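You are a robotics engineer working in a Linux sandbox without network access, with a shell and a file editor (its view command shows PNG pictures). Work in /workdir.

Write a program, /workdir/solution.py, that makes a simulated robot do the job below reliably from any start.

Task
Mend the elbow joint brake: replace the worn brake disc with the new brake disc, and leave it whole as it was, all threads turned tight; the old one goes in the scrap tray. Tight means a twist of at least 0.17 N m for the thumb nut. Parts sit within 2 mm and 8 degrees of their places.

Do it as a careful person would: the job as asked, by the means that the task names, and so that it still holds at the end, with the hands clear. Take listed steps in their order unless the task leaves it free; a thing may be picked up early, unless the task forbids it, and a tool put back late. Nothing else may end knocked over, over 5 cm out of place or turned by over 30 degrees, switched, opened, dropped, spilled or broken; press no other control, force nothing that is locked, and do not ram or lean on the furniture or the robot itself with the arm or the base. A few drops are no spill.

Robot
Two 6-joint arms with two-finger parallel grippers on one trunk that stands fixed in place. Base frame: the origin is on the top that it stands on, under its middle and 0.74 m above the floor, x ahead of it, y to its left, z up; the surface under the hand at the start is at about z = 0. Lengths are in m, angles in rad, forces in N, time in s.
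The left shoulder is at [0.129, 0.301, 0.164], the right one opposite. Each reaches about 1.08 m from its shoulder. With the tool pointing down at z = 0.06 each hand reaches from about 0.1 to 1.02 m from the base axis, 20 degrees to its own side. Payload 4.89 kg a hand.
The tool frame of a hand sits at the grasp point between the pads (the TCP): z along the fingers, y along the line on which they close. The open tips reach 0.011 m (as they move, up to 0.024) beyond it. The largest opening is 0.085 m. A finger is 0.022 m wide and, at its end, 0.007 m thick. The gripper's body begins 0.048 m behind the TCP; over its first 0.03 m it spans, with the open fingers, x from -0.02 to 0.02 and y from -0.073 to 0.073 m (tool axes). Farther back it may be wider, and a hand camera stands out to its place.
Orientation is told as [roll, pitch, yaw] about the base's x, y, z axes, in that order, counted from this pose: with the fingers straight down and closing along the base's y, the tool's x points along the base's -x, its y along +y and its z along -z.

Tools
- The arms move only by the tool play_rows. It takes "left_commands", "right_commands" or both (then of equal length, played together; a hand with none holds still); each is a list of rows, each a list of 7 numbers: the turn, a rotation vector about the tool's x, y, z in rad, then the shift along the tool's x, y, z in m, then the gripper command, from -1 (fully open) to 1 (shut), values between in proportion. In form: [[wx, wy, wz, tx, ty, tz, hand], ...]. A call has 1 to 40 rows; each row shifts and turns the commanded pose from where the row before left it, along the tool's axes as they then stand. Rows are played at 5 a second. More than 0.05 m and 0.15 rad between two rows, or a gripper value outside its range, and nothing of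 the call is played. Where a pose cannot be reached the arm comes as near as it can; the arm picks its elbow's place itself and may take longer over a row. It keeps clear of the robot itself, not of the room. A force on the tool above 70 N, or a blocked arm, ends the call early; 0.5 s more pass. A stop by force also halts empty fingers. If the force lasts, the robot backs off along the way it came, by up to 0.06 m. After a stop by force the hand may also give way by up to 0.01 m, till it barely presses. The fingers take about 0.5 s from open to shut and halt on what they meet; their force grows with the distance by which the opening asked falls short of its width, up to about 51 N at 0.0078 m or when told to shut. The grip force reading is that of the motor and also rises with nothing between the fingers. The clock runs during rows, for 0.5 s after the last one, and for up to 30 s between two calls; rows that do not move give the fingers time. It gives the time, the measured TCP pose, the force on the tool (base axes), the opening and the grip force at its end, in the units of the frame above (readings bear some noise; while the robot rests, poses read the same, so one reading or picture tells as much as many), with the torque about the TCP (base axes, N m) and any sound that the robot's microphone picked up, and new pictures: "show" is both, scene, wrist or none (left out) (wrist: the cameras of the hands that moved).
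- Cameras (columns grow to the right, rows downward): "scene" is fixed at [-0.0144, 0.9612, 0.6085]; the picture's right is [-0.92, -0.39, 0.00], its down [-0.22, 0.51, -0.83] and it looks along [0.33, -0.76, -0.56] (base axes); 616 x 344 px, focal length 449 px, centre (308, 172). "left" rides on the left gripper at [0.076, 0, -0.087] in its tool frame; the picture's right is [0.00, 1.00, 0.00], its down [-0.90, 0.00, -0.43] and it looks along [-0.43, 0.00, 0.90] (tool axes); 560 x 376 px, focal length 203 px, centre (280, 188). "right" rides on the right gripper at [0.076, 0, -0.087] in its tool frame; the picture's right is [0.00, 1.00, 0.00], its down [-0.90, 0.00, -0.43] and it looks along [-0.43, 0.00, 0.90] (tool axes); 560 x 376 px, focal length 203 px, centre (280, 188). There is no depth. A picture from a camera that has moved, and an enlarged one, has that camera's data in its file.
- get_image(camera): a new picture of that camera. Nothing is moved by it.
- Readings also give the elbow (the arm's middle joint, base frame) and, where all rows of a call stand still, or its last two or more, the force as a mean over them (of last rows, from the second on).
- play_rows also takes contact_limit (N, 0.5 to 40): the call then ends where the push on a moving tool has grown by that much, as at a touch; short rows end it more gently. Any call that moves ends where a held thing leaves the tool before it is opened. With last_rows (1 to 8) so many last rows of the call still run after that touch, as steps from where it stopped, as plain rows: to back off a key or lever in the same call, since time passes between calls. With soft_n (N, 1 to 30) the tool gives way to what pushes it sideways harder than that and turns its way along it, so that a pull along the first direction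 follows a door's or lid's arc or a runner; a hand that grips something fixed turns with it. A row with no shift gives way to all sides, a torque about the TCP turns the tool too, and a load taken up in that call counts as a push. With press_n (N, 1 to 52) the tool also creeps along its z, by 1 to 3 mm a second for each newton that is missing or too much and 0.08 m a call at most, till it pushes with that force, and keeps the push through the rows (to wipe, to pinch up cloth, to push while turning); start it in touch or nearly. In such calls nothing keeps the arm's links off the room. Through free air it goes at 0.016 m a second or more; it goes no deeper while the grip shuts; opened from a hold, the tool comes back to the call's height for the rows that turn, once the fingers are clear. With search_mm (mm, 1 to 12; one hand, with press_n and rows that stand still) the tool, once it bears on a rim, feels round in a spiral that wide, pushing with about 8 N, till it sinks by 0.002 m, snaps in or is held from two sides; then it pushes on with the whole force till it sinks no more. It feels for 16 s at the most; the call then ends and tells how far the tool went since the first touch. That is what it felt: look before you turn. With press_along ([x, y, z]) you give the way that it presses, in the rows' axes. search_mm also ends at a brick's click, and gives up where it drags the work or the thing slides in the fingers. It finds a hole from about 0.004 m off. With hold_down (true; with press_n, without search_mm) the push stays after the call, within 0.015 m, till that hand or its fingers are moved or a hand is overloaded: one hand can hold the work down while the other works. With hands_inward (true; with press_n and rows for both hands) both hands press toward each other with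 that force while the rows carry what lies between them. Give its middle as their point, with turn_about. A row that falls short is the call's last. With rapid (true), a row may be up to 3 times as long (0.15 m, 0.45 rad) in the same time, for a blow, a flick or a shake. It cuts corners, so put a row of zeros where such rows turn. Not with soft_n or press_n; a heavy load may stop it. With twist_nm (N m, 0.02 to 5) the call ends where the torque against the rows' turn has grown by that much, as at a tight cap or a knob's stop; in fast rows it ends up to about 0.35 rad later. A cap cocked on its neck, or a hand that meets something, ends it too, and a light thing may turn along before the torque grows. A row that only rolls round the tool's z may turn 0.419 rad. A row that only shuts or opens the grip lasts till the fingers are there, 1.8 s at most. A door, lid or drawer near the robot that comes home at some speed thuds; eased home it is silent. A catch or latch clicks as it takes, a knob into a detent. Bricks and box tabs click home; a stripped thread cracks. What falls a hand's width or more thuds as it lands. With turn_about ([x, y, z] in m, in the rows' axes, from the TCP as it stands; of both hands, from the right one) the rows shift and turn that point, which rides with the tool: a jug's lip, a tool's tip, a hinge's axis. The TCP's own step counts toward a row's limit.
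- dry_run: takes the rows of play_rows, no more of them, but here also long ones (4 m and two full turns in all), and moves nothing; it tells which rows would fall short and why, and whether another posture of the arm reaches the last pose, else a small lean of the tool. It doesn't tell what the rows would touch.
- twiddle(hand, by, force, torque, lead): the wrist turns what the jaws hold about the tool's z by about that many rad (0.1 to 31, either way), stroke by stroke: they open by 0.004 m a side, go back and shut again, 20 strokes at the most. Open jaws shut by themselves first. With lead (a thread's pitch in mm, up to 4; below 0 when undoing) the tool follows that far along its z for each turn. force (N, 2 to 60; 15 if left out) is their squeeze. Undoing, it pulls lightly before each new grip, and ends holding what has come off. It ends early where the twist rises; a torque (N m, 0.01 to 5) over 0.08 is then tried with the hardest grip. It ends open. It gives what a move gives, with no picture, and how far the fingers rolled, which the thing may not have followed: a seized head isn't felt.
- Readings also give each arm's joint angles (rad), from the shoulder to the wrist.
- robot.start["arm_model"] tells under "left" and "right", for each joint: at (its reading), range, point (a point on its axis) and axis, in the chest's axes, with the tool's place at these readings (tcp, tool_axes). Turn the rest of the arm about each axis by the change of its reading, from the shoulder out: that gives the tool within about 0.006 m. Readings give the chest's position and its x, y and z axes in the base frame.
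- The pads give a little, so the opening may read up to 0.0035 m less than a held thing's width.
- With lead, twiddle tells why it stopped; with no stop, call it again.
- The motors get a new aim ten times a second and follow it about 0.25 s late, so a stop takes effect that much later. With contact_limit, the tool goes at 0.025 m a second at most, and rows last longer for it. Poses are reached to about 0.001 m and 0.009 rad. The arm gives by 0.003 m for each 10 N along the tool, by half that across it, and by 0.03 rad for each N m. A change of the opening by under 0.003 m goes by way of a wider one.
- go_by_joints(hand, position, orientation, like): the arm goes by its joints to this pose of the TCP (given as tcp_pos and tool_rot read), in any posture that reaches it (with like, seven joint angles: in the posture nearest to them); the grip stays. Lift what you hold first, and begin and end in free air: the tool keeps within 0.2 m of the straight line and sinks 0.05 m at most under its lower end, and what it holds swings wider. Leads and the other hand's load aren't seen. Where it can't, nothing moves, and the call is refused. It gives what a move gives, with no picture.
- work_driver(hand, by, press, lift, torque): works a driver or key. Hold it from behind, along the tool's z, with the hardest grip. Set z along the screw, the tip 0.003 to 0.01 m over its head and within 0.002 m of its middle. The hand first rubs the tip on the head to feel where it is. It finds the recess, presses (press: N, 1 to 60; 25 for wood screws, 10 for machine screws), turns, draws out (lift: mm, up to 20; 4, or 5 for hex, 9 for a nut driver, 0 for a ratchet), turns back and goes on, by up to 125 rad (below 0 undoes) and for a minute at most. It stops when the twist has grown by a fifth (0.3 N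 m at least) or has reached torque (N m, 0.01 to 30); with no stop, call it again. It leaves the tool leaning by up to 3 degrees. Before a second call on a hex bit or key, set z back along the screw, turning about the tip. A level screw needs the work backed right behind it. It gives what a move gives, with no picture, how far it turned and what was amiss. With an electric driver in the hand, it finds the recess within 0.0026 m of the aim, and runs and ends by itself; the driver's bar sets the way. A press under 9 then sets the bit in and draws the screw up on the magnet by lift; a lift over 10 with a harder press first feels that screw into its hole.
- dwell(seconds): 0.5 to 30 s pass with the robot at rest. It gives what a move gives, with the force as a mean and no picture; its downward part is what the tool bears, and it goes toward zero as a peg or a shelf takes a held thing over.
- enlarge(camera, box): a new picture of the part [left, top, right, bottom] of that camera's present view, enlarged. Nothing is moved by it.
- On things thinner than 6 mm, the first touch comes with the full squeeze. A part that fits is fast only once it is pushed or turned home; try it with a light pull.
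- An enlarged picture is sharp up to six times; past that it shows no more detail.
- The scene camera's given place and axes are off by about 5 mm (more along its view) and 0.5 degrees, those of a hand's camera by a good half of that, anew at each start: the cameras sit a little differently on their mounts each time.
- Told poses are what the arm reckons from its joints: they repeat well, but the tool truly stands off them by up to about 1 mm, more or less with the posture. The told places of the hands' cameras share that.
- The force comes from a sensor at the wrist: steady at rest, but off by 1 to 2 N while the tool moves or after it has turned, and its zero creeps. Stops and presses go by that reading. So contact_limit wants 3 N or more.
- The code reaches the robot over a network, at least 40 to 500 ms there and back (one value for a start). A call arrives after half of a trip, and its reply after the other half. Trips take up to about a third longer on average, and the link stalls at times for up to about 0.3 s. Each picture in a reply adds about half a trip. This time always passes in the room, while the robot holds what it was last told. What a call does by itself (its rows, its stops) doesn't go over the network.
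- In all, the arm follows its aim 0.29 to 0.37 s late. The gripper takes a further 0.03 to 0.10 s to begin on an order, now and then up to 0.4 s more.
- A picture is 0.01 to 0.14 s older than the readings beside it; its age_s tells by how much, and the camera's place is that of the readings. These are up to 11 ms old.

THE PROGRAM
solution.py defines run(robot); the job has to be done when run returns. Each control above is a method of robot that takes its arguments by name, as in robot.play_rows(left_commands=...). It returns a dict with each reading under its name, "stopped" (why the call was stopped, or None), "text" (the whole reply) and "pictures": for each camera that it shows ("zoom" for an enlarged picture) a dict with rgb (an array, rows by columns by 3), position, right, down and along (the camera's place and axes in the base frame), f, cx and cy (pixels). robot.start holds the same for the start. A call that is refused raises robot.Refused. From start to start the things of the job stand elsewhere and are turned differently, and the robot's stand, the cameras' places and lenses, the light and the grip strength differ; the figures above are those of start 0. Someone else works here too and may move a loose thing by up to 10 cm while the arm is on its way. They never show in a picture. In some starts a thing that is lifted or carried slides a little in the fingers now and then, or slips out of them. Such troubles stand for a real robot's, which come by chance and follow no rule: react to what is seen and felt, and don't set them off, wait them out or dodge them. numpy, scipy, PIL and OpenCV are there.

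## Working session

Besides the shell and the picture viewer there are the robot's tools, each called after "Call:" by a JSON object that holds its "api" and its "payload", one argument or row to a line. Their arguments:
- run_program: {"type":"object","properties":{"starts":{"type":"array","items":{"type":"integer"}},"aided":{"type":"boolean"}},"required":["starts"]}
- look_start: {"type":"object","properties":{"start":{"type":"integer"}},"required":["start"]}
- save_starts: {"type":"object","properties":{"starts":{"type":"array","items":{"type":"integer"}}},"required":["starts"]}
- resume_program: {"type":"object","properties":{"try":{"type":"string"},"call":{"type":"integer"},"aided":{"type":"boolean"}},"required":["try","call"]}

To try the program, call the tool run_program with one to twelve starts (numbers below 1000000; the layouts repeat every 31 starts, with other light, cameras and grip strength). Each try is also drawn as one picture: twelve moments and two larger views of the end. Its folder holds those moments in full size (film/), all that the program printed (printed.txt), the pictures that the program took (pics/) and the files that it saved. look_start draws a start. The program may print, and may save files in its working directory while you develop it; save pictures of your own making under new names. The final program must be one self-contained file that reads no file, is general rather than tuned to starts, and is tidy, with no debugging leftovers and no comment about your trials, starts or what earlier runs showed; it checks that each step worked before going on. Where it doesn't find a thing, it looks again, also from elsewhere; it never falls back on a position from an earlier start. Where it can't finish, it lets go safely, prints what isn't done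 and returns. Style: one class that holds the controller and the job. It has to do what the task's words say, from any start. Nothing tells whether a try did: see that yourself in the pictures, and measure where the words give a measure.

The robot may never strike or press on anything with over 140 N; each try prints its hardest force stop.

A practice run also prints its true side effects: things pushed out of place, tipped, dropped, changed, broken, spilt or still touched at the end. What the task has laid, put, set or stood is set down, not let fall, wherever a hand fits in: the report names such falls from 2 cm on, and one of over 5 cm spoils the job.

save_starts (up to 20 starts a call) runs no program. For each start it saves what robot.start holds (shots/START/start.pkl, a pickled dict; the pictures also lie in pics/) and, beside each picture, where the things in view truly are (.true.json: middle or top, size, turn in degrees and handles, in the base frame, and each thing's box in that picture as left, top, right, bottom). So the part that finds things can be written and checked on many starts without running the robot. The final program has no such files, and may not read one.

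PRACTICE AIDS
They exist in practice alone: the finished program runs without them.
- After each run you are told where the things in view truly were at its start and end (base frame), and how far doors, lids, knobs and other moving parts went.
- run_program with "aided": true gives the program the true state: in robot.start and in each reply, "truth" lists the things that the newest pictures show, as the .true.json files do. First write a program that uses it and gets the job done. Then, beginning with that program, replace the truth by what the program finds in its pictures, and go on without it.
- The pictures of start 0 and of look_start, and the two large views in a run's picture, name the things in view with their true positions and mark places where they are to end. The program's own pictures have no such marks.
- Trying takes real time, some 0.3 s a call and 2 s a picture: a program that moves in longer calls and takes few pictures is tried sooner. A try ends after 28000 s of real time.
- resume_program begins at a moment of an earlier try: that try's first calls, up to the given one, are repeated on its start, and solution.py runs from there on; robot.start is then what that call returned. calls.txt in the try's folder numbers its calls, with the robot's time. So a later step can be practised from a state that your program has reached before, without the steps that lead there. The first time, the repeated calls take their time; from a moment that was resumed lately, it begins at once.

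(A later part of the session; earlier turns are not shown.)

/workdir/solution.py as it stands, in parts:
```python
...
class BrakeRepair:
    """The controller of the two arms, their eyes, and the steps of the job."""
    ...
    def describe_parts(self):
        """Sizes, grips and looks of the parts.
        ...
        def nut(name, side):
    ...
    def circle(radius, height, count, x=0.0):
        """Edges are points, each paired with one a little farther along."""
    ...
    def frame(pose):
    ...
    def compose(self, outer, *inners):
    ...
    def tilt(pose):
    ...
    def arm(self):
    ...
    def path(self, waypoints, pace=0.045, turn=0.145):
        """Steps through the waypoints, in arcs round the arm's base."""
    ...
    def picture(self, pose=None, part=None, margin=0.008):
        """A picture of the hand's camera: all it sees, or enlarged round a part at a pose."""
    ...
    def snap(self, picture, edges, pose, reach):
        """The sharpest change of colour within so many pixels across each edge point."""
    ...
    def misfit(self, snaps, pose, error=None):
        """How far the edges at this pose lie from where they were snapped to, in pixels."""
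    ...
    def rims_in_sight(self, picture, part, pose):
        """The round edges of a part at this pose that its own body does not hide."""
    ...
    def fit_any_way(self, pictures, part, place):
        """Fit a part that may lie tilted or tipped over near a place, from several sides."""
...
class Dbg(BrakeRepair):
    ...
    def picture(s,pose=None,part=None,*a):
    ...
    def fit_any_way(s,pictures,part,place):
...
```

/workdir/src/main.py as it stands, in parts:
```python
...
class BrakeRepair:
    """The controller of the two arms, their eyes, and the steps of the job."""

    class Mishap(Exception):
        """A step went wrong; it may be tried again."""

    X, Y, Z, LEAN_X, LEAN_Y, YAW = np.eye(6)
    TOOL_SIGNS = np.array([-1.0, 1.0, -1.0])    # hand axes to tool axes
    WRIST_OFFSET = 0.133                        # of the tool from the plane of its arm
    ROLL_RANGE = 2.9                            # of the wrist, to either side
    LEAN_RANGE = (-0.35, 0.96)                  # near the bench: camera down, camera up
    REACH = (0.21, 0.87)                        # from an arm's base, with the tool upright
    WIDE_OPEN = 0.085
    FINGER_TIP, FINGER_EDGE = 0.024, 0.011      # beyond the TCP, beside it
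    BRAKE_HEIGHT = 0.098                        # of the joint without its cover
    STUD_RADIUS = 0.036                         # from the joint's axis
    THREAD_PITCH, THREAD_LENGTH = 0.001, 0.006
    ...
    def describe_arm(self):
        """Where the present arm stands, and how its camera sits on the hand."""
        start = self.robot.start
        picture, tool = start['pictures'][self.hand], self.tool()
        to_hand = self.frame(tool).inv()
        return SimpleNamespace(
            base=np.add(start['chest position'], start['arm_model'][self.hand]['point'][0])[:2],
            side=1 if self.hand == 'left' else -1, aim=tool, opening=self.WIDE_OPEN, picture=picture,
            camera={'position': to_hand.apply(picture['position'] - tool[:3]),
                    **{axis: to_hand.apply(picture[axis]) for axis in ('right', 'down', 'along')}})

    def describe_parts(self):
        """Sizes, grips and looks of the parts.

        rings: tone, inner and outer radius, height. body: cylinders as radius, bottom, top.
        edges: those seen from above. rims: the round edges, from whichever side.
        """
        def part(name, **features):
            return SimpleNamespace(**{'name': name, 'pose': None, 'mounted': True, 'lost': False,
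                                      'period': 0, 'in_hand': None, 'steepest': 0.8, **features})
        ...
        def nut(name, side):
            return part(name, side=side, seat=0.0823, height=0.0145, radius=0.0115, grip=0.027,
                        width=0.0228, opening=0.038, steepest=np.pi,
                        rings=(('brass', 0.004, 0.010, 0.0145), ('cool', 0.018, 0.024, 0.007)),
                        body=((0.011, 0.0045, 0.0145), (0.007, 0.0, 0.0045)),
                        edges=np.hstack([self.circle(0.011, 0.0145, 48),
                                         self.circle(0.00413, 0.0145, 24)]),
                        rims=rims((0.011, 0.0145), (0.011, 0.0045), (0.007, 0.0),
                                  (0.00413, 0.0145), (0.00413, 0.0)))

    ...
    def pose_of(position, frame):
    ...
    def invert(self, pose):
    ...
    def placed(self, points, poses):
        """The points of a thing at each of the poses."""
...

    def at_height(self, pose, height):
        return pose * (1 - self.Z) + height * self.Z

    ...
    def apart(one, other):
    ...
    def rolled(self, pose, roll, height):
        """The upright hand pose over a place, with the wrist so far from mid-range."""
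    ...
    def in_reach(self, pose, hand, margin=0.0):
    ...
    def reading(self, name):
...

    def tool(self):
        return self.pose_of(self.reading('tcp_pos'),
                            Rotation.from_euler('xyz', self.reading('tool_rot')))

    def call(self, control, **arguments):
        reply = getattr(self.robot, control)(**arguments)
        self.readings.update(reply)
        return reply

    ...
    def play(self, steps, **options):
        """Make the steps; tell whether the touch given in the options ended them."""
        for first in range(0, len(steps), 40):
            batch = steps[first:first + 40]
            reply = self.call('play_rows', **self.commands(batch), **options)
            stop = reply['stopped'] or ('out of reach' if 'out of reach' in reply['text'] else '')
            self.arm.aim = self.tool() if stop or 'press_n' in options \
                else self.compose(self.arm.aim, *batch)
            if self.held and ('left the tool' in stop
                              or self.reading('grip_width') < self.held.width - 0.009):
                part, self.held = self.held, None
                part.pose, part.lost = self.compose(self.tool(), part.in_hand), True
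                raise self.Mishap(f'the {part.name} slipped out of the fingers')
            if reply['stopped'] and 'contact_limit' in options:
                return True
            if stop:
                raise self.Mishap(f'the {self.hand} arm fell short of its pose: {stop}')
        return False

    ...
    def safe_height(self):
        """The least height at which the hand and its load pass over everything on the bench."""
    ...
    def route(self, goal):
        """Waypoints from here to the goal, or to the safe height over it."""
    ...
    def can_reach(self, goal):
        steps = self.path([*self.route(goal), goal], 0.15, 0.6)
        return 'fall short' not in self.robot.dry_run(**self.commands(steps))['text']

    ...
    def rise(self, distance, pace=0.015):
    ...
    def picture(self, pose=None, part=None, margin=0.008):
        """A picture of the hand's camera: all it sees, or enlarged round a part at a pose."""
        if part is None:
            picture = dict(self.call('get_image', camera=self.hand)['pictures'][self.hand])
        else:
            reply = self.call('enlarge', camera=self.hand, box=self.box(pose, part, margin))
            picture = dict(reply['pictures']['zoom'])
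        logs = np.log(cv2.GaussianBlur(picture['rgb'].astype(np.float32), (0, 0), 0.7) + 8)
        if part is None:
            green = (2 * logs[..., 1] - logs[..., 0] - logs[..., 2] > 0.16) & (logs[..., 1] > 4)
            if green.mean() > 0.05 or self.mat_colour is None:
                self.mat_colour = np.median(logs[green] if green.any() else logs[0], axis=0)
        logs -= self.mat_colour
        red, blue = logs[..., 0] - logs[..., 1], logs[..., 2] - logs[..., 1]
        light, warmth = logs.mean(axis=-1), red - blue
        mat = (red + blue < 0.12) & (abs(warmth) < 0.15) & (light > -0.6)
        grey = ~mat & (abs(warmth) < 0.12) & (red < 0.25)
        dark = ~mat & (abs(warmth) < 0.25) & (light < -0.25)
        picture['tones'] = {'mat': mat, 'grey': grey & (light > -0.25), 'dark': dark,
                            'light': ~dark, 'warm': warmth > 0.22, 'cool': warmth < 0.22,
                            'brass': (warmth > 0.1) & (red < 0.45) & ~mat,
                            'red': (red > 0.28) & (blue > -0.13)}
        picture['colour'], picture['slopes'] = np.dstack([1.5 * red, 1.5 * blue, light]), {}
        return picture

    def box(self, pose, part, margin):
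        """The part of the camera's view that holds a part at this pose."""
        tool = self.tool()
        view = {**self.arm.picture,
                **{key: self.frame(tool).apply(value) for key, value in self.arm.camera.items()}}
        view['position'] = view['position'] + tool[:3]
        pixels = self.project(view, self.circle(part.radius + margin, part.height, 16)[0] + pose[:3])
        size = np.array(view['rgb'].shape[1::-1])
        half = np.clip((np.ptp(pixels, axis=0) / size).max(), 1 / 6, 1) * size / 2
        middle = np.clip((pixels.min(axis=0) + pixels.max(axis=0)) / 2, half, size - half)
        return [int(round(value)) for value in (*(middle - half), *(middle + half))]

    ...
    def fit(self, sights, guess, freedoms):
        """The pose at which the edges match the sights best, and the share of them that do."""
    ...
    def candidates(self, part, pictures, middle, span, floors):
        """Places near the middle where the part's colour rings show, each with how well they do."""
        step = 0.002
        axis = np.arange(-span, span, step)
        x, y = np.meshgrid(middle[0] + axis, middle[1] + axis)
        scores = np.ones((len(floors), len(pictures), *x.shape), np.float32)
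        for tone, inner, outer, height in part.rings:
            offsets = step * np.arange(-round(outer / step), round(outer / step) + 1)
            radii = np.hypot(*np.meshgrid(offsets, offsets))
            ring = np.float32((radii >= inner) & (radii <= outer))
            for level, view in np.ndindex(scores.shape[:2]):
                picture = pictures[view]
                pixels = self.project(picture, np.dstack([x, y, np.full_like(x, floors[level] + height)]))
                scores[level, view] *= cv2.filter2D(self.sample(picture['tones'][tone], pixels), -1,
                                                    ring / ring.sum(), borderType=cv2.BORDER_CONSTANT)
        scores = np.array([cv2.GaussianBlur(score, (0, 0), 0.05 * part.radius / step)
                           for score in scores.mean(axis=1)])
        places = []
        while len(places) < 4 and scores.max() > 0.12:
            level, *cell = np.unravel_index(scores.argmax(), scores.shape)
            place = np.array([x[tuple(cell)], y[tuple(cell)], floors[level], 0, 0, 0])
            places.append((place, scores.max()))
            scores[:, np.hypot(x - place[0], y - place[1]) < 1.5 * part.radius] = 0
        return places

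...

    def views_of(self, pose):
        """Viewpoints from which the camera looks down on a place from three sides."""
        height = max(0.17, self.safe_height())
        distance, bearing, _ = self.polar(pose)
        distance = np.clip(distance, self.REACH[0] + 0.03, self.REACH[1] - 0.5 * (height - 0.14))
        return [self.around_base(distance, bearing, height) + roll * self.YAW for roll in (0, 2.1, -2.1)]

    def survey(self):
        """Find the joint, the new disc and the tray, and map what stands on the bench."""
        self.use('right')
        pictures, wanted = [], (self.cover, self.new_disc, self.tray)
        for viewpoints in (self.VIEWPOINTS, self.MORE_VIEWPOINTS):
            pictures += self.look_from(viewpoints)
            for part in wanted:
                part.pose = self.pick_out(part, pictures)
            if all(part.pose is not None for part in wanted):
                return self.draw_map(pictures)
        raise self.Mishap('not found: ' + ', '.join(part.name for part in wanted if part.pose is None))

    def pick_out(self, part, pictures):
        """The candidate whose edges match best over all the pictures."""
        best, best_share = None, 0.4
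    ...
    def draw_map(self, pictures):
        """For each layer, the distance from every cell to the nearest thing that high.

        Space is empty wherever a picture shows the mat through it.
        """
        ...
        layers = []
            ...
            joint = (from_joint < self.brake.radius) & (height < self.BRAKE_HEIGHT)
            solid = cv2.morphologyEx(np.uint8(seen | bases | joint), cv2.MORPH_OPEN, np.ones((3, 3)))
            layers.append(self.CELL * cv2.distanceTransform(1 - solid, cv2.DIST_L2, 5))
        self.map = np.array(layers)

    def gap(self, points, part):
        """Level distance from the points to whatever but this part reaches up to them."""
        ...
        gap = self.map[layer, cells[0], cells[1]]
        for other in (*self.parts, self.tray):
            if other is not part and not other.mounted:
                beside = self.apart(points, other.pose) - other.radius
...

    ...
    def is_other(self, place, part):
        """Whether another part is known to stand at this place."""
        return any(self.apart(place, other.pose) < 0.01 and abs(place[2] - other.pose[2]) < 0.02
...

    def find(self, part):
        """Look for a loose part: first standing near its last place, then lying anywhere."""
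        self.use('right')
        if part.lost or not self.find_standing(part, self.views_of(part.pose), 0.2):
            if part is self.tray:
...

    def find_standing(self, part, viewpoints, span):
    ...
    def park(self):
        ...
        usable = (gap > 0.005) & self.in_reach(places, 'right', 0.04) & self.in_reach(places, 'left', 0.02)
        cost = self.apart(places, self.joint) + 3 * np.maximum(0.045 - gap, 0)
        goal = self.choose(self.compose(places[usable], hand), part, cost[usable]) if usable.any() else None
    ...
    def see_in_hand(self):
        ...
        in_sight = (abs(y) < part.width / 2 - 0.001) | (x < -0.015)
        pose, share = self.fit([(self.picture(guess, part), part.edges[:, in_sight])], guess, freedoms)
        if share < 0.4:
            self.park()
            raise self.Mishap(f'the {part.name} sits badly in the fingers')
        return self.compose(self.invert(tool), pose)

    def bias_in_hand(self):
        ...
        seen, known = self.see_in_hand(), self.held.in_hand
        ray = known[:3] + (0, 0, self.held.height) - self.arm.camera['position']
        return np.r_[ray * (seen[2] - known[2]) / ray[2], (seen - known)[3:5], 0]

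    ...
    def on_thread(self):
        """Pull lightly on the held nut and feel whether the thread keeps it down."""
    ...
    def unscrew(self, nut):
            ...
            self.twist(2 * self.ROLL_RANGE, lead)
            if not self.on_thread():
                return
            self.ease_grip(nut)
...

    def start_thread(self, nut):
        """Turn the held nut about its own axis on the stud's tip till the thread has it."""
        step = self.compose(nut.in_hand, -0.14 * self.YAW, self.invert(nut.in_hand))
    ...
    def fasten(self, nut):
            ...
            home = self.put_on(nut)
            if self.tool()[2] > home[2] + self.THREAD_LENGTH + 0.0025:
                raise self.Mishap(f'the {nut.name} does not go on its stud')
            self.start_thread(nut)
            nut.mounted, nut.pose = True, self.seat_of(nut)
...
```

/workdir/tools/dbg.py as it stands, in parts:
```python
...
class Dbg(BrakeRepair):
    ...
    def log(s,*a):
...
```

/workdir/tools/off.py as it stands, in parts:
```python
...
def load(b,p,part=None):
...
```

```bash
cd /workdir && cat > tools/lag2.py <<'EOF'
import pickle,re,numpy as np,glob,sys
sys.path.insert(0,'.')
from solution import *
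np.set_printoptions(suppress=True,linewidth=200)
b=BrakeRepair.__new__(BrakeRepair)
for d in sorted(sum([glob.glob(a) for a in sys.argv[1:]],[])):
    P=pickle.load(open(d+'/pics.pkl','rb'))
    st=pickle.load(open(d+'/states.pkl','rb')); arm=pickle.loads(st[0])['arms']['right']
    A=[];Y=[];W=[];Yr=[]
    for p in P:
        t=p['tool']; R=b.frame(t).as_matrix(); c=t[:3]+R@arm.camera['position']
        Y.append((np.array(p['position'])-c)*1000); A.append(np.c_[R,np.eye(3)]); W.append(p['who'])
        M=np.array([p['right'],p['down'],p['along']]).T@np.array([arm.camera[k] for k in('right','down','along')])
        Yr.append(Rotation.from_matrix(M@R.T).as_rotvec()*1000)
    A=np.array(A)
    for nm,Y in(('pos',np.array(Y)),('rot',np.array(Yr))):
        x=np.linalg.lstsq(A.reshape(-1,6),Y.ravel(),rcond=1e-3)[0]; r=Y-A@x
        print(d,nm,'hand',np.round(x[:3],2),'base',np.round(x[3:],2),'raw rms',np.round(np.sqrt((Y**2).mean(0)),2),'res',np.round(r.std(0),2),np.round(abs(r).max(0),2))
    print('  cam',np.round(arm.camera['position']*1000,2))
print([k for k in P[0]], P[0]['position'],P[0]['right'])
EOF
python tools/lag2.py 'runs/021_start1*' runs/021_start3 runs/021_start8;  for s in 1 3 5 8 13 17; do echo $s; grep -E "measure_joint/travel" runs/021_start$s/log.txt | head -3| awk '{print $7,$8,$9}' | tr '\n' '|'; echo; done
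```

```text
runs/021_start1 pos hand [ -0.72  -0.26 -16.76] base [ 0.55  0.3  16.82] raw rms [0.66 0.53 0.21] res [0.19 0.21 0.21] [0.62 0.56 0.45]
runs/021_start1 rot hand [ 1.02  0.63 -9.25] base [-1.45 -0.6   8.46] raw rms [2.02 1.5  1.05] res [1.32 1.22 0.68] [4.13 3.97 1.74]
  cam [-75.5   0.3  86.9]
runs/021_start13 pos hand [-0.38 -0.41 11.97] base [  0.42   0.36 -11.72] raw rms [0.64 0.5  0.3 ] res [0.22 0.17 0.18] [0.72 0.57 0.64]
runs/021_start13 rot hand [-1.17  0.37 42.68] base [  1.05   0.07 -42.5 ] raw rms [1.58 1.22 0.77] res [0.97 0.87 0.75] [3.13 3.16 1.84]
  cam [-75.9   0.4  86.6]
runs/021_start17 pos hand [  0.7    0.04 -22.22] base [-0.5   0.13 22.25] raw rms [0.8  0.62 0.23] res [0.27 0.25 0.23] [0.74 0.67 0.53]
runs/021_start17 rot hand [-1.15  0.96 15.64] base [  0.63  -0.25 -15.44] raw rms [2.13 1.4  0.97] res [1.62 1.03 0.95] [4.91 2.67 2.76]
  cam [-77.    0.   86.8]
runs/021_start3 pos hand [ -0.04   0.73 -12.89] base [ 0.03 -0.53 12.79] raw rms [0.62 0.67 0.23] res [0.27 0.27 0.21] [0.98 0.79 0.46]
runs/021_start3 rot hand [ 0.3   0.06 58.49] base [ -1.13   0.08 -57.68] raw rms [1.75 1.13 1.29] res [1.39 1.11 1.01] [3.9  2.64 2.37]
  cam [-76.3   -0.75  87.  ]
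runs/021_start8 pos hand [ 0.42 -0.61  0.11] base [-0.29  0.69 -0.27] raw rms [0.59 0.85 0.3 ] res [0.23 0.18 0.26] [0.61 0.52 0.79]
runs/021_start8 rot hand [-0.7  -1.18 -4.81] base [0.57 0.71 6.12] raw rms [1.68 1.32 1.57] res [1.1  1.01 0.86] [3.8  2.79 3.43]
  cam [-76.7    0.59  87.2 ]
['position', 'right', 'down', 'along', 'f', 'cx', 'cy', 'age_s', 'rgb', 'n', 'name', 'pose', 'err', 'mat', 'tool', 'truth', 'who', 'held', 'in_hand'] [ 0.2998 -0.056   0.4073] [-1.      0.0001  0.0036]
1
r=0.002,0.001,-1.114 F=-0,4,-1 Tz=0.0|r=0.003,-0.002,0.991 F=-0,-4,1 Tz=-0.01|r=-0.002,0.004,3.082 F=-0,-7,2 Tz=-0.05|
3
r=0.004,0.004,-1.110 F=5,-3,-3 Tz=-0.01|r=-0.002,0.005,0.993 F=-5,4,3 Tz=0.05|r=0.002,-0.000,3.093 F=-9,6,6 Tz=0.06|
5
r=0.001,0.000,-1.093 F=-2,-2,2 Tz=0.03|r=0.003,0.001,1.012 F=1,2,-1 Tz=-0.03|r=-0.003,0.002,3.113 F=2,4,-2 Tz=-0.06|
8
r=-0.002,-0.001,-1.009 F=-0,-1,1 Tz=0.08|r=0.001,0.002,1.092 F=0,0,-1 Tz=-0.07|r=-0.004,0.002,-3.091 F=1,2,-0 Tz=-0.14|
13
r=0.003,-0.001,-1.112 F=-2,1,-4 Tz=-0.11|r=0.000,0.000,0.986 F=1,-2,4 Tz=0.11|r=-0.004,0.002,3.082 F=3,-3,9 Tz=0.21|
17
r=0.000,0.000,-1.007 F=1,-1,-3 Tz=-0.03|r=0.003,0.002,1.092 F=0,1,2 Tz=0.04|r=0.002,-0.002,-3.091 F=-1,3,6 Tz=0.07|
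```

```bash
cd /workdir && for s in 1 3 5 8 13 17; do echo $s; grep -E "CAL" runs/021_start$s/log.txt; done; grep -E "FIT.*(inspect|see_in).*(nut|shaft)|start_thread|on_thread|fasten/put_on" runs/021_start1/log.txt | sed -n '/inspect shaft/,$p' | cut -c1-190; python tools/mont.py v/a.png 3 0.8 runs/021_start1/fit_0356* runs/021_start1/fit_0380* runs/021_start1/fit_005[0-9]_cal* runs/021_start1/fit_0047*
```

```text
1
   CAL cover [323.4, 225.28, 44.0, 0.0, 0.0, 0.0] [-0.52, -2.76, 1.08, -0.05, 1.25, 1.0]
   CAL brake [323.52, 225.22, 0.0, 0.0, 0.0, 1573.94] [-0.35, -2.53, 1.22, 1.08, -0.21, -0.08]
3
   CAL cover [322.43, 224.71, 44.0, 0.0, 0.0, 0.0] [-1.04, 0.19, 2.47, -0.3, 2.81, 1.74]
   CAL brake [322.39, 224.65, 0.0, 0.0, 0.0, -1564.92] [-1.37, 0.66, 2.87, 1.3, 3.17, 1.8]
5
   CAL cover [273.63, 174.9, 44.0, 0.0, 0.0, 0.0] [0.39, -1.25, 3.22, -1.82, 3.16, 0.93]
8
   CAL cover [271.52, 276.51, 44.0, 0.0, 0.0, 0.0] [-0.55, -0.81, -5.57, -2.7, 0.17, 0.39]
   CAL brake [271.57, 276.34, 0.0, 0.0, 0.0, -1565.37] [-0.35, -0.07, -5.0, 1.8, -0.99, -0.03]
13
   CAL cover [323.33, 225.57, 44.0, 0.0, 0.0, 0.0] [2.46, -0.68, 7.35, -0.6, 0.49, -0.49]
   CAL brake [323.37, 225.39, 0.0, 0.0, 0.0, 1571.38] [2.6, -0.65, 7.5, -0.21, -0.53, -0.98]
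17
   CAL cover [272.72, 275.12, 44.0, 0.0, 0.0, 0.0] [0.13, -2.28, 3.44, -0.84, 0.6, 0.18]
   CAL brake [272.74, 275.07, 0.0, 0.0, 0.0, 1568.23] [0.66, -2.19, 3.77, -0.11, -2.66, -1.66]
   FIT 219 inspect shaft [323.4, 225.1, 0.0] [0.0, 0.0, 90.1] d=[-0.1, -0.1, 0.0] share 0.83 
   FIT 274 inspect first thumb nut [224.3, 245.6, 0.0] [0.0, 0.0, -142.1] d=[-0.2, 0.4, 0.0] share 0.88 TRUE [0.224, 0.245, 0.008] y-129.0 t0 [0.0, 0.015]
   FIT 279 see_in_hand first thumb nut [224.0, 245.8, 0.1] [-0.0, 0.2, -142.1] d=[-0.2, -0.1, 0.1] share 0.92 TRUE [0.224, 0.246, 0.008] y-129.0 t2 [0.0, 0.016]
   FIT 282 see_in_hand first thumb nut [323.7, 262.4, 104.2] [-0.2, 0.2, 68.8] d=[0.5, 0.2, -0.6] share 0.76 TRUE [0.324, 0.262, 0.113] y82.0 t2 [0.105, 0.121]
 284 t575 r fasten/put_on n7 conta=4 p=322.7,261.5,118.1 r=0.004,-0.005,-2.470 F=-0,-2,-0 Tz=-0.03 w=22.9 stopped in row 6 
 285 t583 r fasten/start_thread n38 press=4 p=322.9,260.8,114.0 r=0.004,0.000,-1.505 F=-2,6,3 Tz=0.07 w=22.9
 286 t585 r on_thread/rise n3  p=322.9,260.8,114.0 r=0.002,-0.002,-1.506 F=-1,9,-5 Tz=0.04 w=22.9
 287 t586 r on_thread/rise n1  p=322.9,260.8,114.0 r=0.002,-0.002,-1.506 F=-3,6,3 Tz=0.04 w=22.9
   FIT 341 inspect first thumb nut [323.3, 261.2, 82.3] [0.0, 0.0, 90.2] d=[-0.1, 0.0, 0.0] share 0.72 TRUE [0.323, 0.261, 0.09] y36.0 t0 [0.082, 0.097]
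   FIT 349 inspect second thumb nut [143.7, 106.2, 0.0] [0.0, 0.0, -92.3] d=[-0.4, 0.4, 0.0] share 0.79 TRUE [0.143, 0.106, 0.008] y-81.0 t0 [0.0, 0.015]
   FIT 353 see_in_hand second thumb nut [144.4, 106.6, -0.3] [0.1, -0.1, -92.3] d=[0.4, 0.6, -0.3] share 0.79 TRUE [0.144, 0.105, 0.008] y-81.0 t1 [0.0, 0.016]
   FIT 356 see_in_hand second thumb nut [324.8, 189.0, 104.3] [0.1, -0.3, 65.2] d=[0.9, -0.3, -0.2] share 0.79 TRUE [0.325, 0.189, 0.112] y76.0 t1 [0.105, 0.12]
 359 t732 r fasten/put_on n7 conta=4 p=322.8,189.0,117.2 r=-0.004,0.008,-2.522 F=-0,-0,-1 Tz=0.01 w=22.9 stopped in row 5 
   FIT 373 inspect second thumb nut [204.5, 225.2, 0.0] [0.0, 0.0, -129.1] d=[-0.5, 0.4, 0.0] share 0.86 TRUE [0.204, 0.225, 0.008] y-118.0 t0 [0.0, 0.015]
   FIT 377 see_in_hand second thumb nut [204.4, 225.6, 0.6] [-0.2, 0.5, -129.1] d=[0.1, 0.0, 0.6] share 0.97 TRUE [0.204, 0.225, 0.008] y-118.0 t0 [0.0, 0.016]
   FIT 380 see_in_hand second thumb nut [324.8, 189.2, 104.9] [0.1, -0.4, 65.4] d=[1.0, 0.2, 0.2] share 0.94 TRUE [0.325, 0.189, 0.113] y77.0 t1 [0.105, 0.12]
 382 t782 r fasten/put_on n7 conta=4 p=322.2,189.1,117.7 r=-0.001,0.002,-2.529 F=-1,-0,1 Tz=-0.01 w=22.9 stopped in row 6 
 383 t790 r fasten/start_thread n38 press=4 p=322.9,187.9,113.6 r=0.002,0.002,-1.563 F=-2,10,4 Tz=0.08 w=22.9
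 384 t792 r on_thread/rise n3  p=322.9,187.9,113.6 r=0.002,0.002,-1.563 F=1,12,-6 Tz=0.02 w=22.9
 385 t793 r on_thread/rise n1  p=322.9,187.9,113.6 r=0.002,0.002,-1.563 F=-0,10,2 Tz=0.02 w=22.9
   FIT 440 inspect second thumb nut [323.6, 189.5, 82.3] [0.0, 0.0, 90.2] d=[-0.0, 0.3, 0.0] share 0.72 TRUE [0.323, 0.189, 0.09] y12.0 t0 [0.082, 0.097]Traceback (most recent call last):
  File "/workdir/tools/mont.py", line 14, in <module>
    mont(sys.argv[4:],sys.argv[1],int(sys.argv[2]),float(sys.argv[3]))
    ~~~~^^^^^^^^^^^^^^^^^^^^^^^^^^^^^^^^^^^^^^^^^^^^^^^^^^^^^^^^^^^^^^
  File "/workdir/tools/mont.py", line 4, in mont
    ims=[Image.open(f).convert('RGB') for f in files]
         ~~~~~~~~~~^^^
    fp = builtins.open(filename, "rb")
FileNotFoundError: [Errno 2] No such file or directory: 'runs/021_start1/fit_0047*'
```

View /workdir/v/a.png

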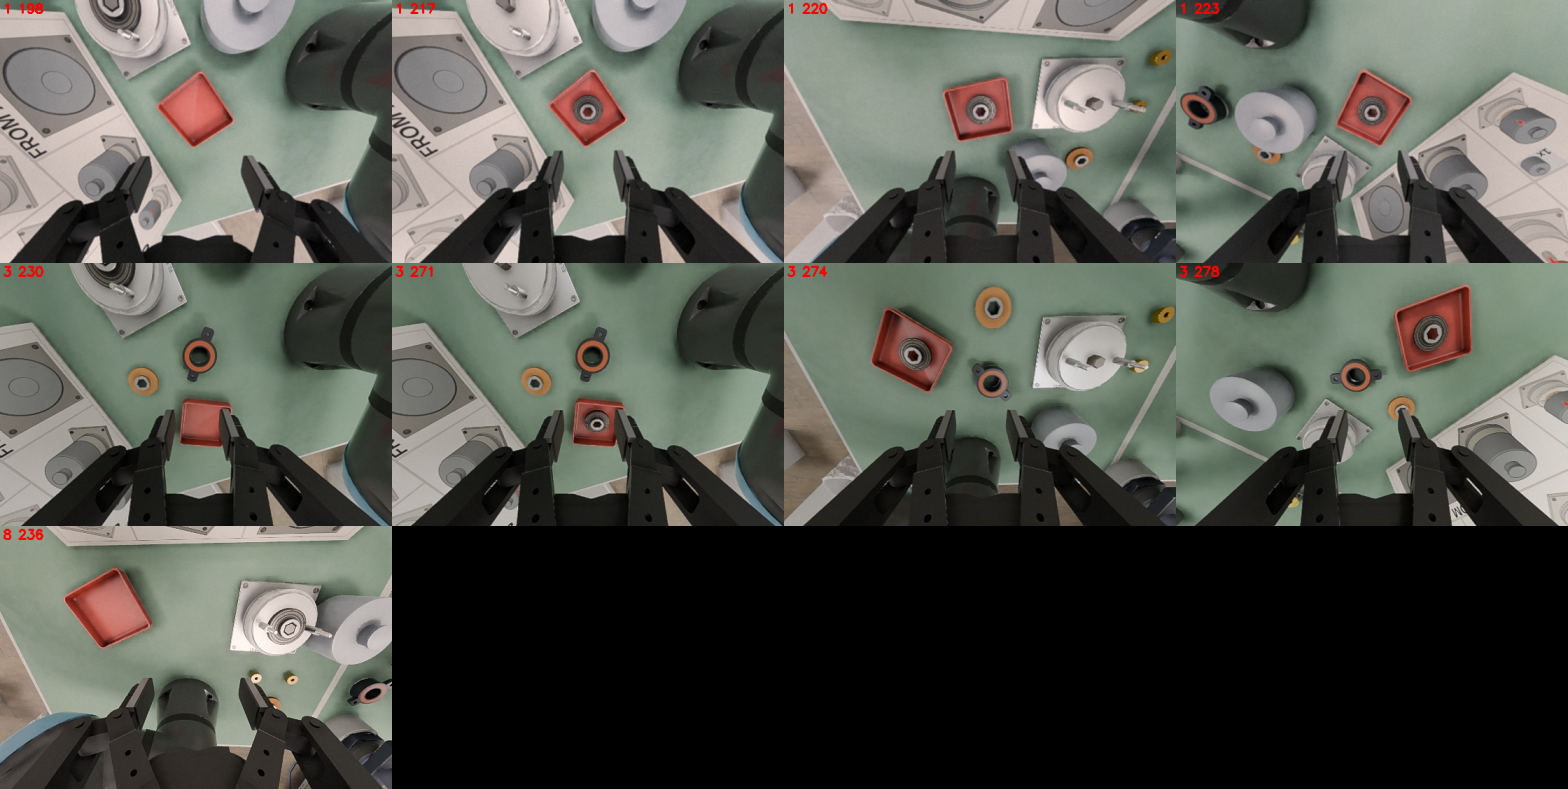

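```bash
cd /workdir && ls runs/021_start13/*any* | sed -n '22,24p;37,42p'; python tools/mont.py v/a.png 3 0.9 runs/021_start13/fit_0269_any* runs/021_start13/fit_0272_any* runs/021_start13/fit_0275_any* runs/021_start13/fit_043[147]_any*; sed -n '/^ 16[5-9] /p;/^ 27[7-9] /p;/^ 28[0-4] /p' runs/021_start13/log.txt | cut -c1-170
```

```text
runs/021_start13/fit_0269_any.jpg
runs/021_start13/fit_0272_any.jpg
runs/021_start13/fit_0275_any.jpg
runs/021_start13/fit_0371_any.jpg
runs/021_start13/fit_0374_any.jpg
runs/021_start13/fit_0377_any.jpg
runs/021_start13/fit_0431_any.jpg
runs/021_start13/fit_0434_any.jpg
runs/021_start13/fit_0437_any.jpg
 165 t307 r unscrew/twist n15  p=323.1,188.9,117.0 r=-0.002,-0.001,-2.426 F=5,-4,15 Tz=0.37 w=22.7
 166 t309 r on_thread/rise n3  p=323.0,189.1,120.8 r=-0.000,-0.003,-2.428 F=4,-4,14 Tz=0.35 w=22.7
 167 t310 r remove/lift n4 conta=30 p=322.9,189.1,133.7 r=-0.002,-0.001,-2.428 F=0,-0,-0 Tz=0.0 w=22.7
 169 t314 r set_down/travel n16  p=380.2,110.8,133.7 r=0.000,-0.002,1.709 F=-0,1,-1 Tz=-0.04 w=0.0 heard: thud stopped in row 16 the held thing left the tool
 277 t548 r grasp/travel n24  p=381.2,102.9,132.7 r=0.304,0.171,2.082 F=0,1,2 Tz=-0.03 w=37.4
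 278 t552 r grasp/travel n19 conta=8 p=381.1,103.8,58.3 r=0.305,0.170,2.081 F=0,-0,0 Tz=0.01 w=37.4
 279 t553 r go_down/settle n1  p=380.4,105.5,53.5 r=0.305,0.170,2.081 F=0,-0,-0 Tz=0.01 w=37.4
 280 t554 r go_down/settle n1  p=381.4,104.9,54.4 r=0.303,0.173,2.089 F=-0,-0,-0 Tz=0.0 w=37.4
 281 t555 r go_down/settle n1  p=382.7,103.9,54.7 r=0.303,0.173,2.089 F=-0,-0,-0 Tz=0.0 w=37.4
 282 t558 r grasp/go_down n8 conta=6 p=377.2,113.0,26.3 r=0.303,0.173,2.089 F=0,0,0 Tz=0.0 w=37.4
 283 t559 r close_on/set_fingers n1  p=377.4,112.8,26.6 r=0.303,0.173,2.089 F=0,-0,1 Tz=-0.01 w=22.7
 284 t561 r make_ready/lift n4 conta=30 p=377.4,112.7,38.2 r=0.303,0.173,2.089 F=-0,-0,-1 Tz=-0.01 w=22.7
```

View /workdir/v/a.png

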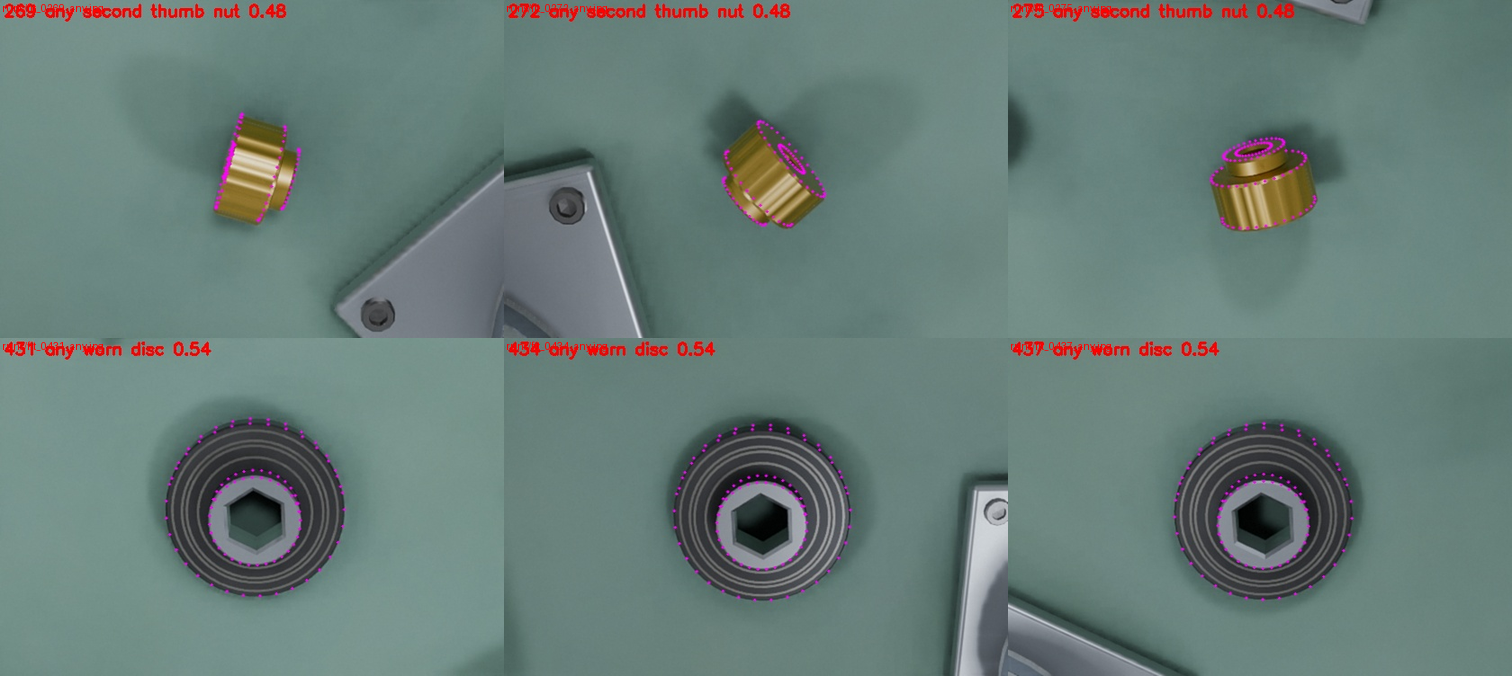

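```bash
cd /workdir && cat tools/off.py && cat > tools/nutdim.py <<'EOF'
import pickle,numpy as np,sys,cv2
sys.path.insert(0,'.')
from solution import *
np.set_printoptions(suppress=True,linewidth=200)
def offline(run,n=0):
    st=pickle.load(open(f'runs/{run}/states.pkl','rb')); k=max(x for x in st if x<=n)
    b=BrakeRepair.__new__(BrakeRepair); b.describe_parts(); fresh=dict(b.__dict__); b.__dict__.update(pickle.loads(st[k]))
    for name in('cover','magnet','worn_disc','new_disc','tray'):
        getattr(b,name).__dict__.update({a:v for a,v in fresh[name].__dict__.items() if a not in('pose','mounted','lost','in_hand')})
    for o,f in zip(b.nuts,fresh['nuts']): o.__dict__.update({a:v for a,v in f.__dict__.items() if a not in('pose','mounted','lost','in_hand')})
    P={p['n']:p for p in pickle.load(open(f'runs/{run}/pics.pkl','rb'))}
    def pic(n):
        p=P[n]; b.mat_colour=p['mat']; b.camera_error=p['err']
        b.call=lambda *a,**k:{'pictures':{'zoom':p,b.hand:p}}; b.box=lambda *a:None
        return b.picture(None,b.cover)
    return b,P,pic
if __name__=='__main__':
    b,P,pic=offline('021_start13',170)
    pics=[pic(n) for n in(269,272,275)]; nut=b.nuts[1]
    pose,share=b.fit_any_way(pics,nut,np.array([.375,.119,-.001,0,0,0])); print(pose,share)
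    dims=np.array([0.011,0.0145,0.011,0.0045,0.007,0.0,0.00413,0.0145,0.00413,0.0]).reshape(-1,2)
    def rims(d): return np.hstack([b.circle(r,h,64) for r,h in d])
    for it in range(6):
        nut.rims=rims(dims); nut.body=((min(dims[0,0],dims[1,0]),dims[1,1],dims[0,1]),(dims[4,0]*0+dims[2,0],0,dims[1,1]))
        masks=[]
        for p in pics:
            v=b.rims_in_sight(p,nut,pose); masks.append(np.array([(np.abs(v[0]-q).sum(1)<1e-9).any() for q in nut.rims[0]]))
        sn=[b.snap(p,nut.rims[:,m],pose,6 if it<3 else 3) for p,m in zip(pics,masks)]
        def res(x):
            d=dims+x[6:].reshape(-1,2)*np.array([[1,0],[1,1],[1,1],[1,0],[1,0]]); d[4,1]=d[2,1]
            R=rims(d)
            for s,m in zip(sn,masks): s.edges=R[:,m]
            return np.r_[b.misfit(sn,pose+x[:6]*(1,1,1,10,10,0)),x*100]
        x=least_squares(res,np.zeros(16),loss='cauchy',f_scale=1,x_scale=.001).x
        dims=dims+x[6:].reshape(-1,2)*np.array([[1,0],[1,1],[1,1],[1,0],[1,0]]); dims[4,1]=dims[2,1]; pose=pose+x[:6]*(1,1,1,10,10,0)
        print(np.round(dims*1000,2).ravel(),np.round(b.compose(pose,.00725*b.Z)[:3]*1000,1),np.degrees(b.tilt(pose)).round(1),np.mean(np.concatenate([s.close for s in sn])).round(2))
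    for k in range(5): print(k,[ (round(float(s.close[(np.where(m)[0]//64)==k].mean()),2),int(((np.where(m)[0]//64)==k).sum())) for s,m in zip(sn,masks) if ((np.where(m)[0]//64)==k).any()])
EOF
python tools/nutdim.py
```

```text
import sys; sys.path[:0]=['tools','src']
from vis import mont,draw
import numpy as np,cv2,pickle,time
from main import BrakeRepair
class Fake:
    def __init__(s,n): s.start=pickle.load(open(f'shots/{n}/start.pkl','rb'))
    def get_image(s,camera): return {'pictures':{camera:s.next}}
    def enlarge(s,camera,box): return {'pictures':{'zoom':s.next}}
def load(b,p,part=None):
    b.robot.next=p
    return b.picture() if part is None else b.picture(np.array([.3,.2,0,0,0,0.]),part)
[ 0.37014255  0.12635513  0.00980958  1.37032712  0.79031958 -0.08317349] 0.5065359477124183
[11.15 14.5  10.74  3.81  6.42 -0.08  3.75 14.5   3.46 -0.08] [374.  120.1  10.6] 90.8 0.43
[11.11 14.5  10.75  3.78  6.52 -0.    3.62 14.5   2.84 -0.  ] [374.  120.1  10.7] 90.5 0.6
[11.11 14.5  10.76  3.78  6.51 -0.04  3.63 14.5   2.91 -0.04] [374.  120.1  10.7] 90.5 0.62
[11.02 14.5  10.75  3.7   6.61 -0.01  3.67 14.5   2.56 -0.01] [374.  120.   10.8] 90.3 0.65
[10.97 14.5  10.75  3.69  6.64  0.    3.66 14.5   2.48  0.  ] [374.  120.   10.8] 90.1 0.66
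[10.97 14.5  10.76  3.7   6.64  0.01  3.65 14.5   2.46  0.01] [374.  120.   10.8] 90.1 0.66
0 [(0.52, 64), (0.83, 64), (0.89, 36)]
1 [(0.66, 35), (0.71, 35), (0.84, 50)]
2 [(0.7, 37), (0.65, 37), (0.55, 64)]
3 [(0.3, 64), (0.91, 64)]
4 [(0.59, 64)]
```

```bash
cd /workdir && for d in runs/020_start0 runs/021_start*; do echo $d $(stat -c '%y' $d/fit_00[12]*_calibrate.jpg | head -1 | cut -c12-19) $(stat -c '%y' $d/log.txt | cut -c12-19) $(stat -c '%y' $d/film.png | cut -c12-19) $(ls $d/pics | wc -l); done; du -sh runs; df -h . | tail -1
```

```text
runs/020_start0 07:21:20 07:42:32 00:00:00 118
runs/021_start1 08:14:24 08:33:48 00:00:00 124
runs/021_start13 08:14:33 08:59:48 00:00:00 352
runs/021_start17 08:14:19 08:30:13 00:00:00 150
runs/021_start3 08:14:38 08:31:13 00:00:00 124
runs/021_start5 08:14:15 08:28:46 00:00:00 268
runs/021_start8 08:14:19 08:31:07 00:00:00 130
2.0G	runs
/dev/vda        252G  3.4G   78G   5% /
```

```bash
cd /workdir && python - <<'EOF'
s=open('src/main.py').read()
def rep(a,b,n=1):
    global s
    assert s.count(a)==n,(a,s.count(a)); s=s.replace(a,b)
def between(a,b,new):
    global s
    i=s.index(a); j=s.index(b,i); s=s[:i]+new+s[j:]
# nut dimensions
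rep("body=((0.011, 0.0045, 0.0145), (0.007, 0.0, 0.0045)),","body=((0.0108, 0.0037, 0.0145), (0.0066, 0.0, 0.0037)),")
rep("""rims=rims((0.011, 0.0145), (0.011, 0.0045), (0.007, 0.0),
                                  (0.00413, 0.0145), (0.00413, 0.0)))""","""rims=rims((0.011, 0.0145), (0.0108, 0.0037), (0.0066, 0.0),
                                  (0.0037, 0.0145), (0.0026, 0.0)))""")
# tool offset
rep("""    WRIST_OFFSET = 0.133 ""","""    CAMERA_PLACE = np.array([-0.076, 0, 0.087])  # in hand axes
    WRIST_OFFSET = 0.133 """)
between('        """Where the present arm stands, and how','    def describe_parts','''        """Where the present arm stands, and how its camera sits on the hand."""
        start = self.robot.start
        picture, tool = start['pictures'][self.hand], self.told_tool()
        return SimpleNamespace(
            base=np.add(start['chest position'], start['arm_model'][self.hand]['point'][0])[:2],
            side=1 if self.hand == 'left' else -1, aim=tool, opening=self.WIDE_OPEN,
            picture=picture, offsets=[self.tool_in(picture) - tool],
            camera={axis: self.frame(tool).inv().apply(picture[axis])
                    for axis in ('right', 'down', 'along')})

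''')
between('    def tool(self):','    def call(','''    def told_tool(self):
        return self.pose_of(self.reading('tcp_pos'),
                            Rotation.from_euler('xyz', self.reading('tool_rot')))

    def tool_in(self, picture):
        """The hand's pose as the place of its camera tells it."""
        tool = self.told_tool()
        return np.r_[picture['position'] - self.frame(tool).apply(self.CAMERA_PLACE), tool[3:]]

    def tool(self):
        """The hand's pose, set right by its mean offset from where the pictures have it."""
        return self.told_tool() + np.mean(self.arm.offsets, axis=0)

''')
rep("""        logs = np.log(cv2.GaussianBlur""","""        self.arm.offsets.append(self.tool_in(picture) - self.told_tool())
        logs = np.log(cv2.GaussianBlur""")
rep("""        view = {**self.arm.picture,
                **{key: self.frame(tool).apply(value) for key, value in self.arm.camera.items()}}
        view['position'] = view['position'] + tool[:3]
""","""        view = {**self.arm.picture, 'position': self.eyes(tool[None])[0],
                **{name: self.frame(tool).apply(axis) for name, axis in self.arm.camera.items()}}
""")
rep("""    def at_height(self""","""    def eyes(self, poses):
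        \"\"\"The camera's place at each of the hand poses.\"\"\"
        return self.placed(self.CAMERA_PLACE[None], poses)[:, 0]

    def at_height(self""")
rep("self.arm.camera['position']\n","self.CAMERA_PLACE\n")
rep("""        pose, share = self.fit([(self.picture(guess, part), part.edges[:, in_sight])], guess, freedoms)
""","""        picture = self.picture(guess, part)
        pose, share = self.fit([(picture, part.edges[:, in_sight])], guess, freedoms)
""")
rep("        return self.compose(self.invert(tool), pose)\n","        return self.compose(self.invert(self.tool_in(picture)), pose)\n")
# reach
rep("""            if reply['stopped'] and 'contact_limit' in options:""","""            if stop and 'contact_limit' in options:""")
rep("""            self.arm.aim = self.tool() if stop or 'press_n' in options \\
                else self.compose(self.arm.aim, *batch)
""","""            self.arm.aim = self.tool() if stop else self.compose(self.arm.aim, *batch)
""")
rep("""        steps = self.path([*self.route(goal), goal], 0.15, 0.6)""","""        \"\"\"Whether the arm can go to the goal, and a little lower.\"\"\"
        steps = self.path([*self.route(goal), goal - 0.012 * self.Z], 0.15, 0.6)""")
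# thread start
between('        """Turn the held nut about its own axis','        if not self.on_thread():\n            raise self.Mishap(f\'the {nut.name} has not','''        """Press the held nut on the stud's tip, and turn it about its own axis till the thread has it."""
        self.play(self.path([home + (self.THREAD_LENGTH - 0.002) * self.Z], 0.002))
        turn = -0.14 * (self.YAW + self.THREAD_PITCH / (2 * np.pi) * self.Z)
        self.play([self.compose(nut.in_hand, turn, self.invert(nut.in_hand))] * 38)
        self.rise(0.002)
''')
rep("    def start_thread(self, nut):","    def start_thread(self, nut, home):")
rep("self.start_thread(nut)","self.start_thread(nut, home)")
rep("self.THREAD_LENGTH + 0.0025:","self.THREAD_LENGTH + 0.005:")
# views
between('    def views_of(self, pose):','    def survey(self)','''    def views_of(self, pose):
        """Up to three viewpoints, well apart, from which the camera has a close look at a place."""
        lowest = max(0.17, self.safe_height())
        views = np.array([self.compose(self.rolled(pose, roll, height), aside * self.Y)
                          for roll in np.arange(-5, 6) * 0.525 for height in (lowest, lowest + 0.09)
                          for aside in np.arange(-3, 4) * 0.07])
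        eyes, other_base = self.eyes(views), self.arms['left'].base
        cost = np.linalg.norm(eyes - pose[:3], axis=1) + 0.2 * self.apart(views, pose) \\
            + 0.002 * abs(self.roll(views))
        usable = (self.in_reach(views, 'right', 0.5 * (views[:, 2] - 0.14))
                  & (abs(self.roll(views)) < self.ROLL_RANGE)
                  & (np.minimum(self.apart(views, other_base), self.apart(eyes, other_base)) > 0.18))
        chosen = []
        for k in np.argsort(cost):
            if len(chosen) < 3 and usable[k]:
                reachable = self.can_reach(views[k])
                usable &= self.apart(eyes, eyes[k]) > (0.11 if reachable else 0.04)
                chosen += [views[k]] * reachable
        return chosen

''')
# map mask and nearness
between('    def gap(self, points, part):','        for other in (*self.parts, self.tray):\n            if other is not part and not other.mounted','''    def gap_on_map(self, points):
        """Level distance from the points to the fixed things that reach up to them."""
        layer = np.clip(points[..., 2] / self.LAYER, 0, len(self.map) - 1).astype(int)
        cells = [np.clip(np.round((points[..., k] - axis[0]) / self.CELL), 0, len(axis) - 1).astype(int)
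                 for k, axis in enumerate(self.BENCH)]
        return self.map[layer, cells[0], cells[1]]

    def gap(self, points, part):
        \"\"\"Level distance from the points to whatever but this part reaches up to them.\"\"\"
        gap = self.gap_on_map(points)
''')
rep("""        places = []
        while len(places) < 4""","""        if self.map is not None:
            points = np.dstack([x, y, np.full_like(x, 0.05)])
            scores *= (self.gap_on_map(points) > 0) | (self.apart(points, self.joint) < 0.1)
            scores /= 1 + (self.apart(points, middle) / span) ** 2
        places = []
        while len(places) < 4""")
rep("scores.max() > 0.12","scores.max() > 0.1")
rep("""            solid = cv2.morphologyEx(np.uint8(seen | bases | joint), cv2.MORPH_OPEN, np.ones((3, 3)))
""","""            solid = cv2.morphologyEx(np.uint8(seen | bases | joint), cv2.MORPH_OPEN, np.ones((3, 3)))
            solid[[0, -1]] = solid[:, [0, -1]] = 1
""")
between('        """Whether another part is known to stand','    def find(self, part):','''        """Whether a part that could be taken for this one is known to stand at the place."""
        return part is not self.tray and any(
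            self.apart(place, other.pose) < 0.01 and abs(place[2] - other.pose[2]) < 0.02
            for other in self.parts if other is not part and (other in self.nuts or not other.mounted))

''')
rep("self.find_standing(part, self.views_of(part.pose), 0.2)","self.find_standing(part, self.views_of(part.pose), 0.18)")
rep("        cost = self.apart(places, self.joint) + 3 * np.maximum(0.045 - gap, 0)","        cost = self.apart(places, self.arm.aim) + 3 * np.maximum(0.045 - gap, 0)")
open('src/main.py','w').write(s)
EOF
sed -n '/def park/,/def make_ready/p' src/main.py | head -5; cat src/main.py tools/dbg.py > solution.py; cat > tools/t4.py <<'EOF'
import sys; sys.path[:0]=['tools','.']
from nutdim import *
import time
b,P,pic=offline('021_start17',470)
b.arms['right'].offsets=[np.zeros(6)]; b.hand='right'; b.can_reach=lambda g:True
for tgt in([.235,.586],[.33,.13],[.357,.524],[.1,.1],[.5,.55],[0.215,0.422]):
    t=time.time(); V=b.views_of(np.array([*tgt,0,0,0,0.])); print(tgt,[ (np.round(v[:3],2).tolist(),round(float(b.roll(v)),1)) for v in V],round(time.time()-t,2))
cv2.imwrite('v/a.png',np.hstack([np.uint8(np.clip(b.map[k]*2000,0,255))[::-1,::-1] for k in(0,1,2,4)]))
EOF
python tools/t4.py
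```

```text
    def park(self):
        """Set the held part on clear mat near the joint, as upright as the hand can lean it."""
        part = self.held
        x, _, z = self.frame(part.in_hand).apply((0, 0, 1))
        lean = np.clip(-self.wrap(np.arctan2(x, z) + 0.8) + 0.8, *self.LEAN_RANGE) * self.LEAN_Y
[0.235, 0.586] [([0.28, 0.38, 0.17], 2.2)] 0.01
[0.33, 0.13] [([0.33, 0.13, 0.17], 0.0), ([0.33, 0.13, 0.17], -2.1), ([0.33, 0.13, 0.17], 2.1)] 0.01
[0.357, 0.524] [([0.3, 0.4, 0.17], 1.6)] 0.01
[0.1, 0.1] [([0.1, 0.1, 0.17], 0.0), ([0.1, 0.1, 0.17], -2.1), ([0.1, 0.1, 0.17], 2.1)] 0.01
[0.5, 0.55] [] 0.01
[0.215, 0.422] [([0.28, 0.4, 0.17], 0.1), ([0.26, 0.37, 0.17], 2.7), ([0.41, 0.35, 0.17], 0.2)] 0.01
```

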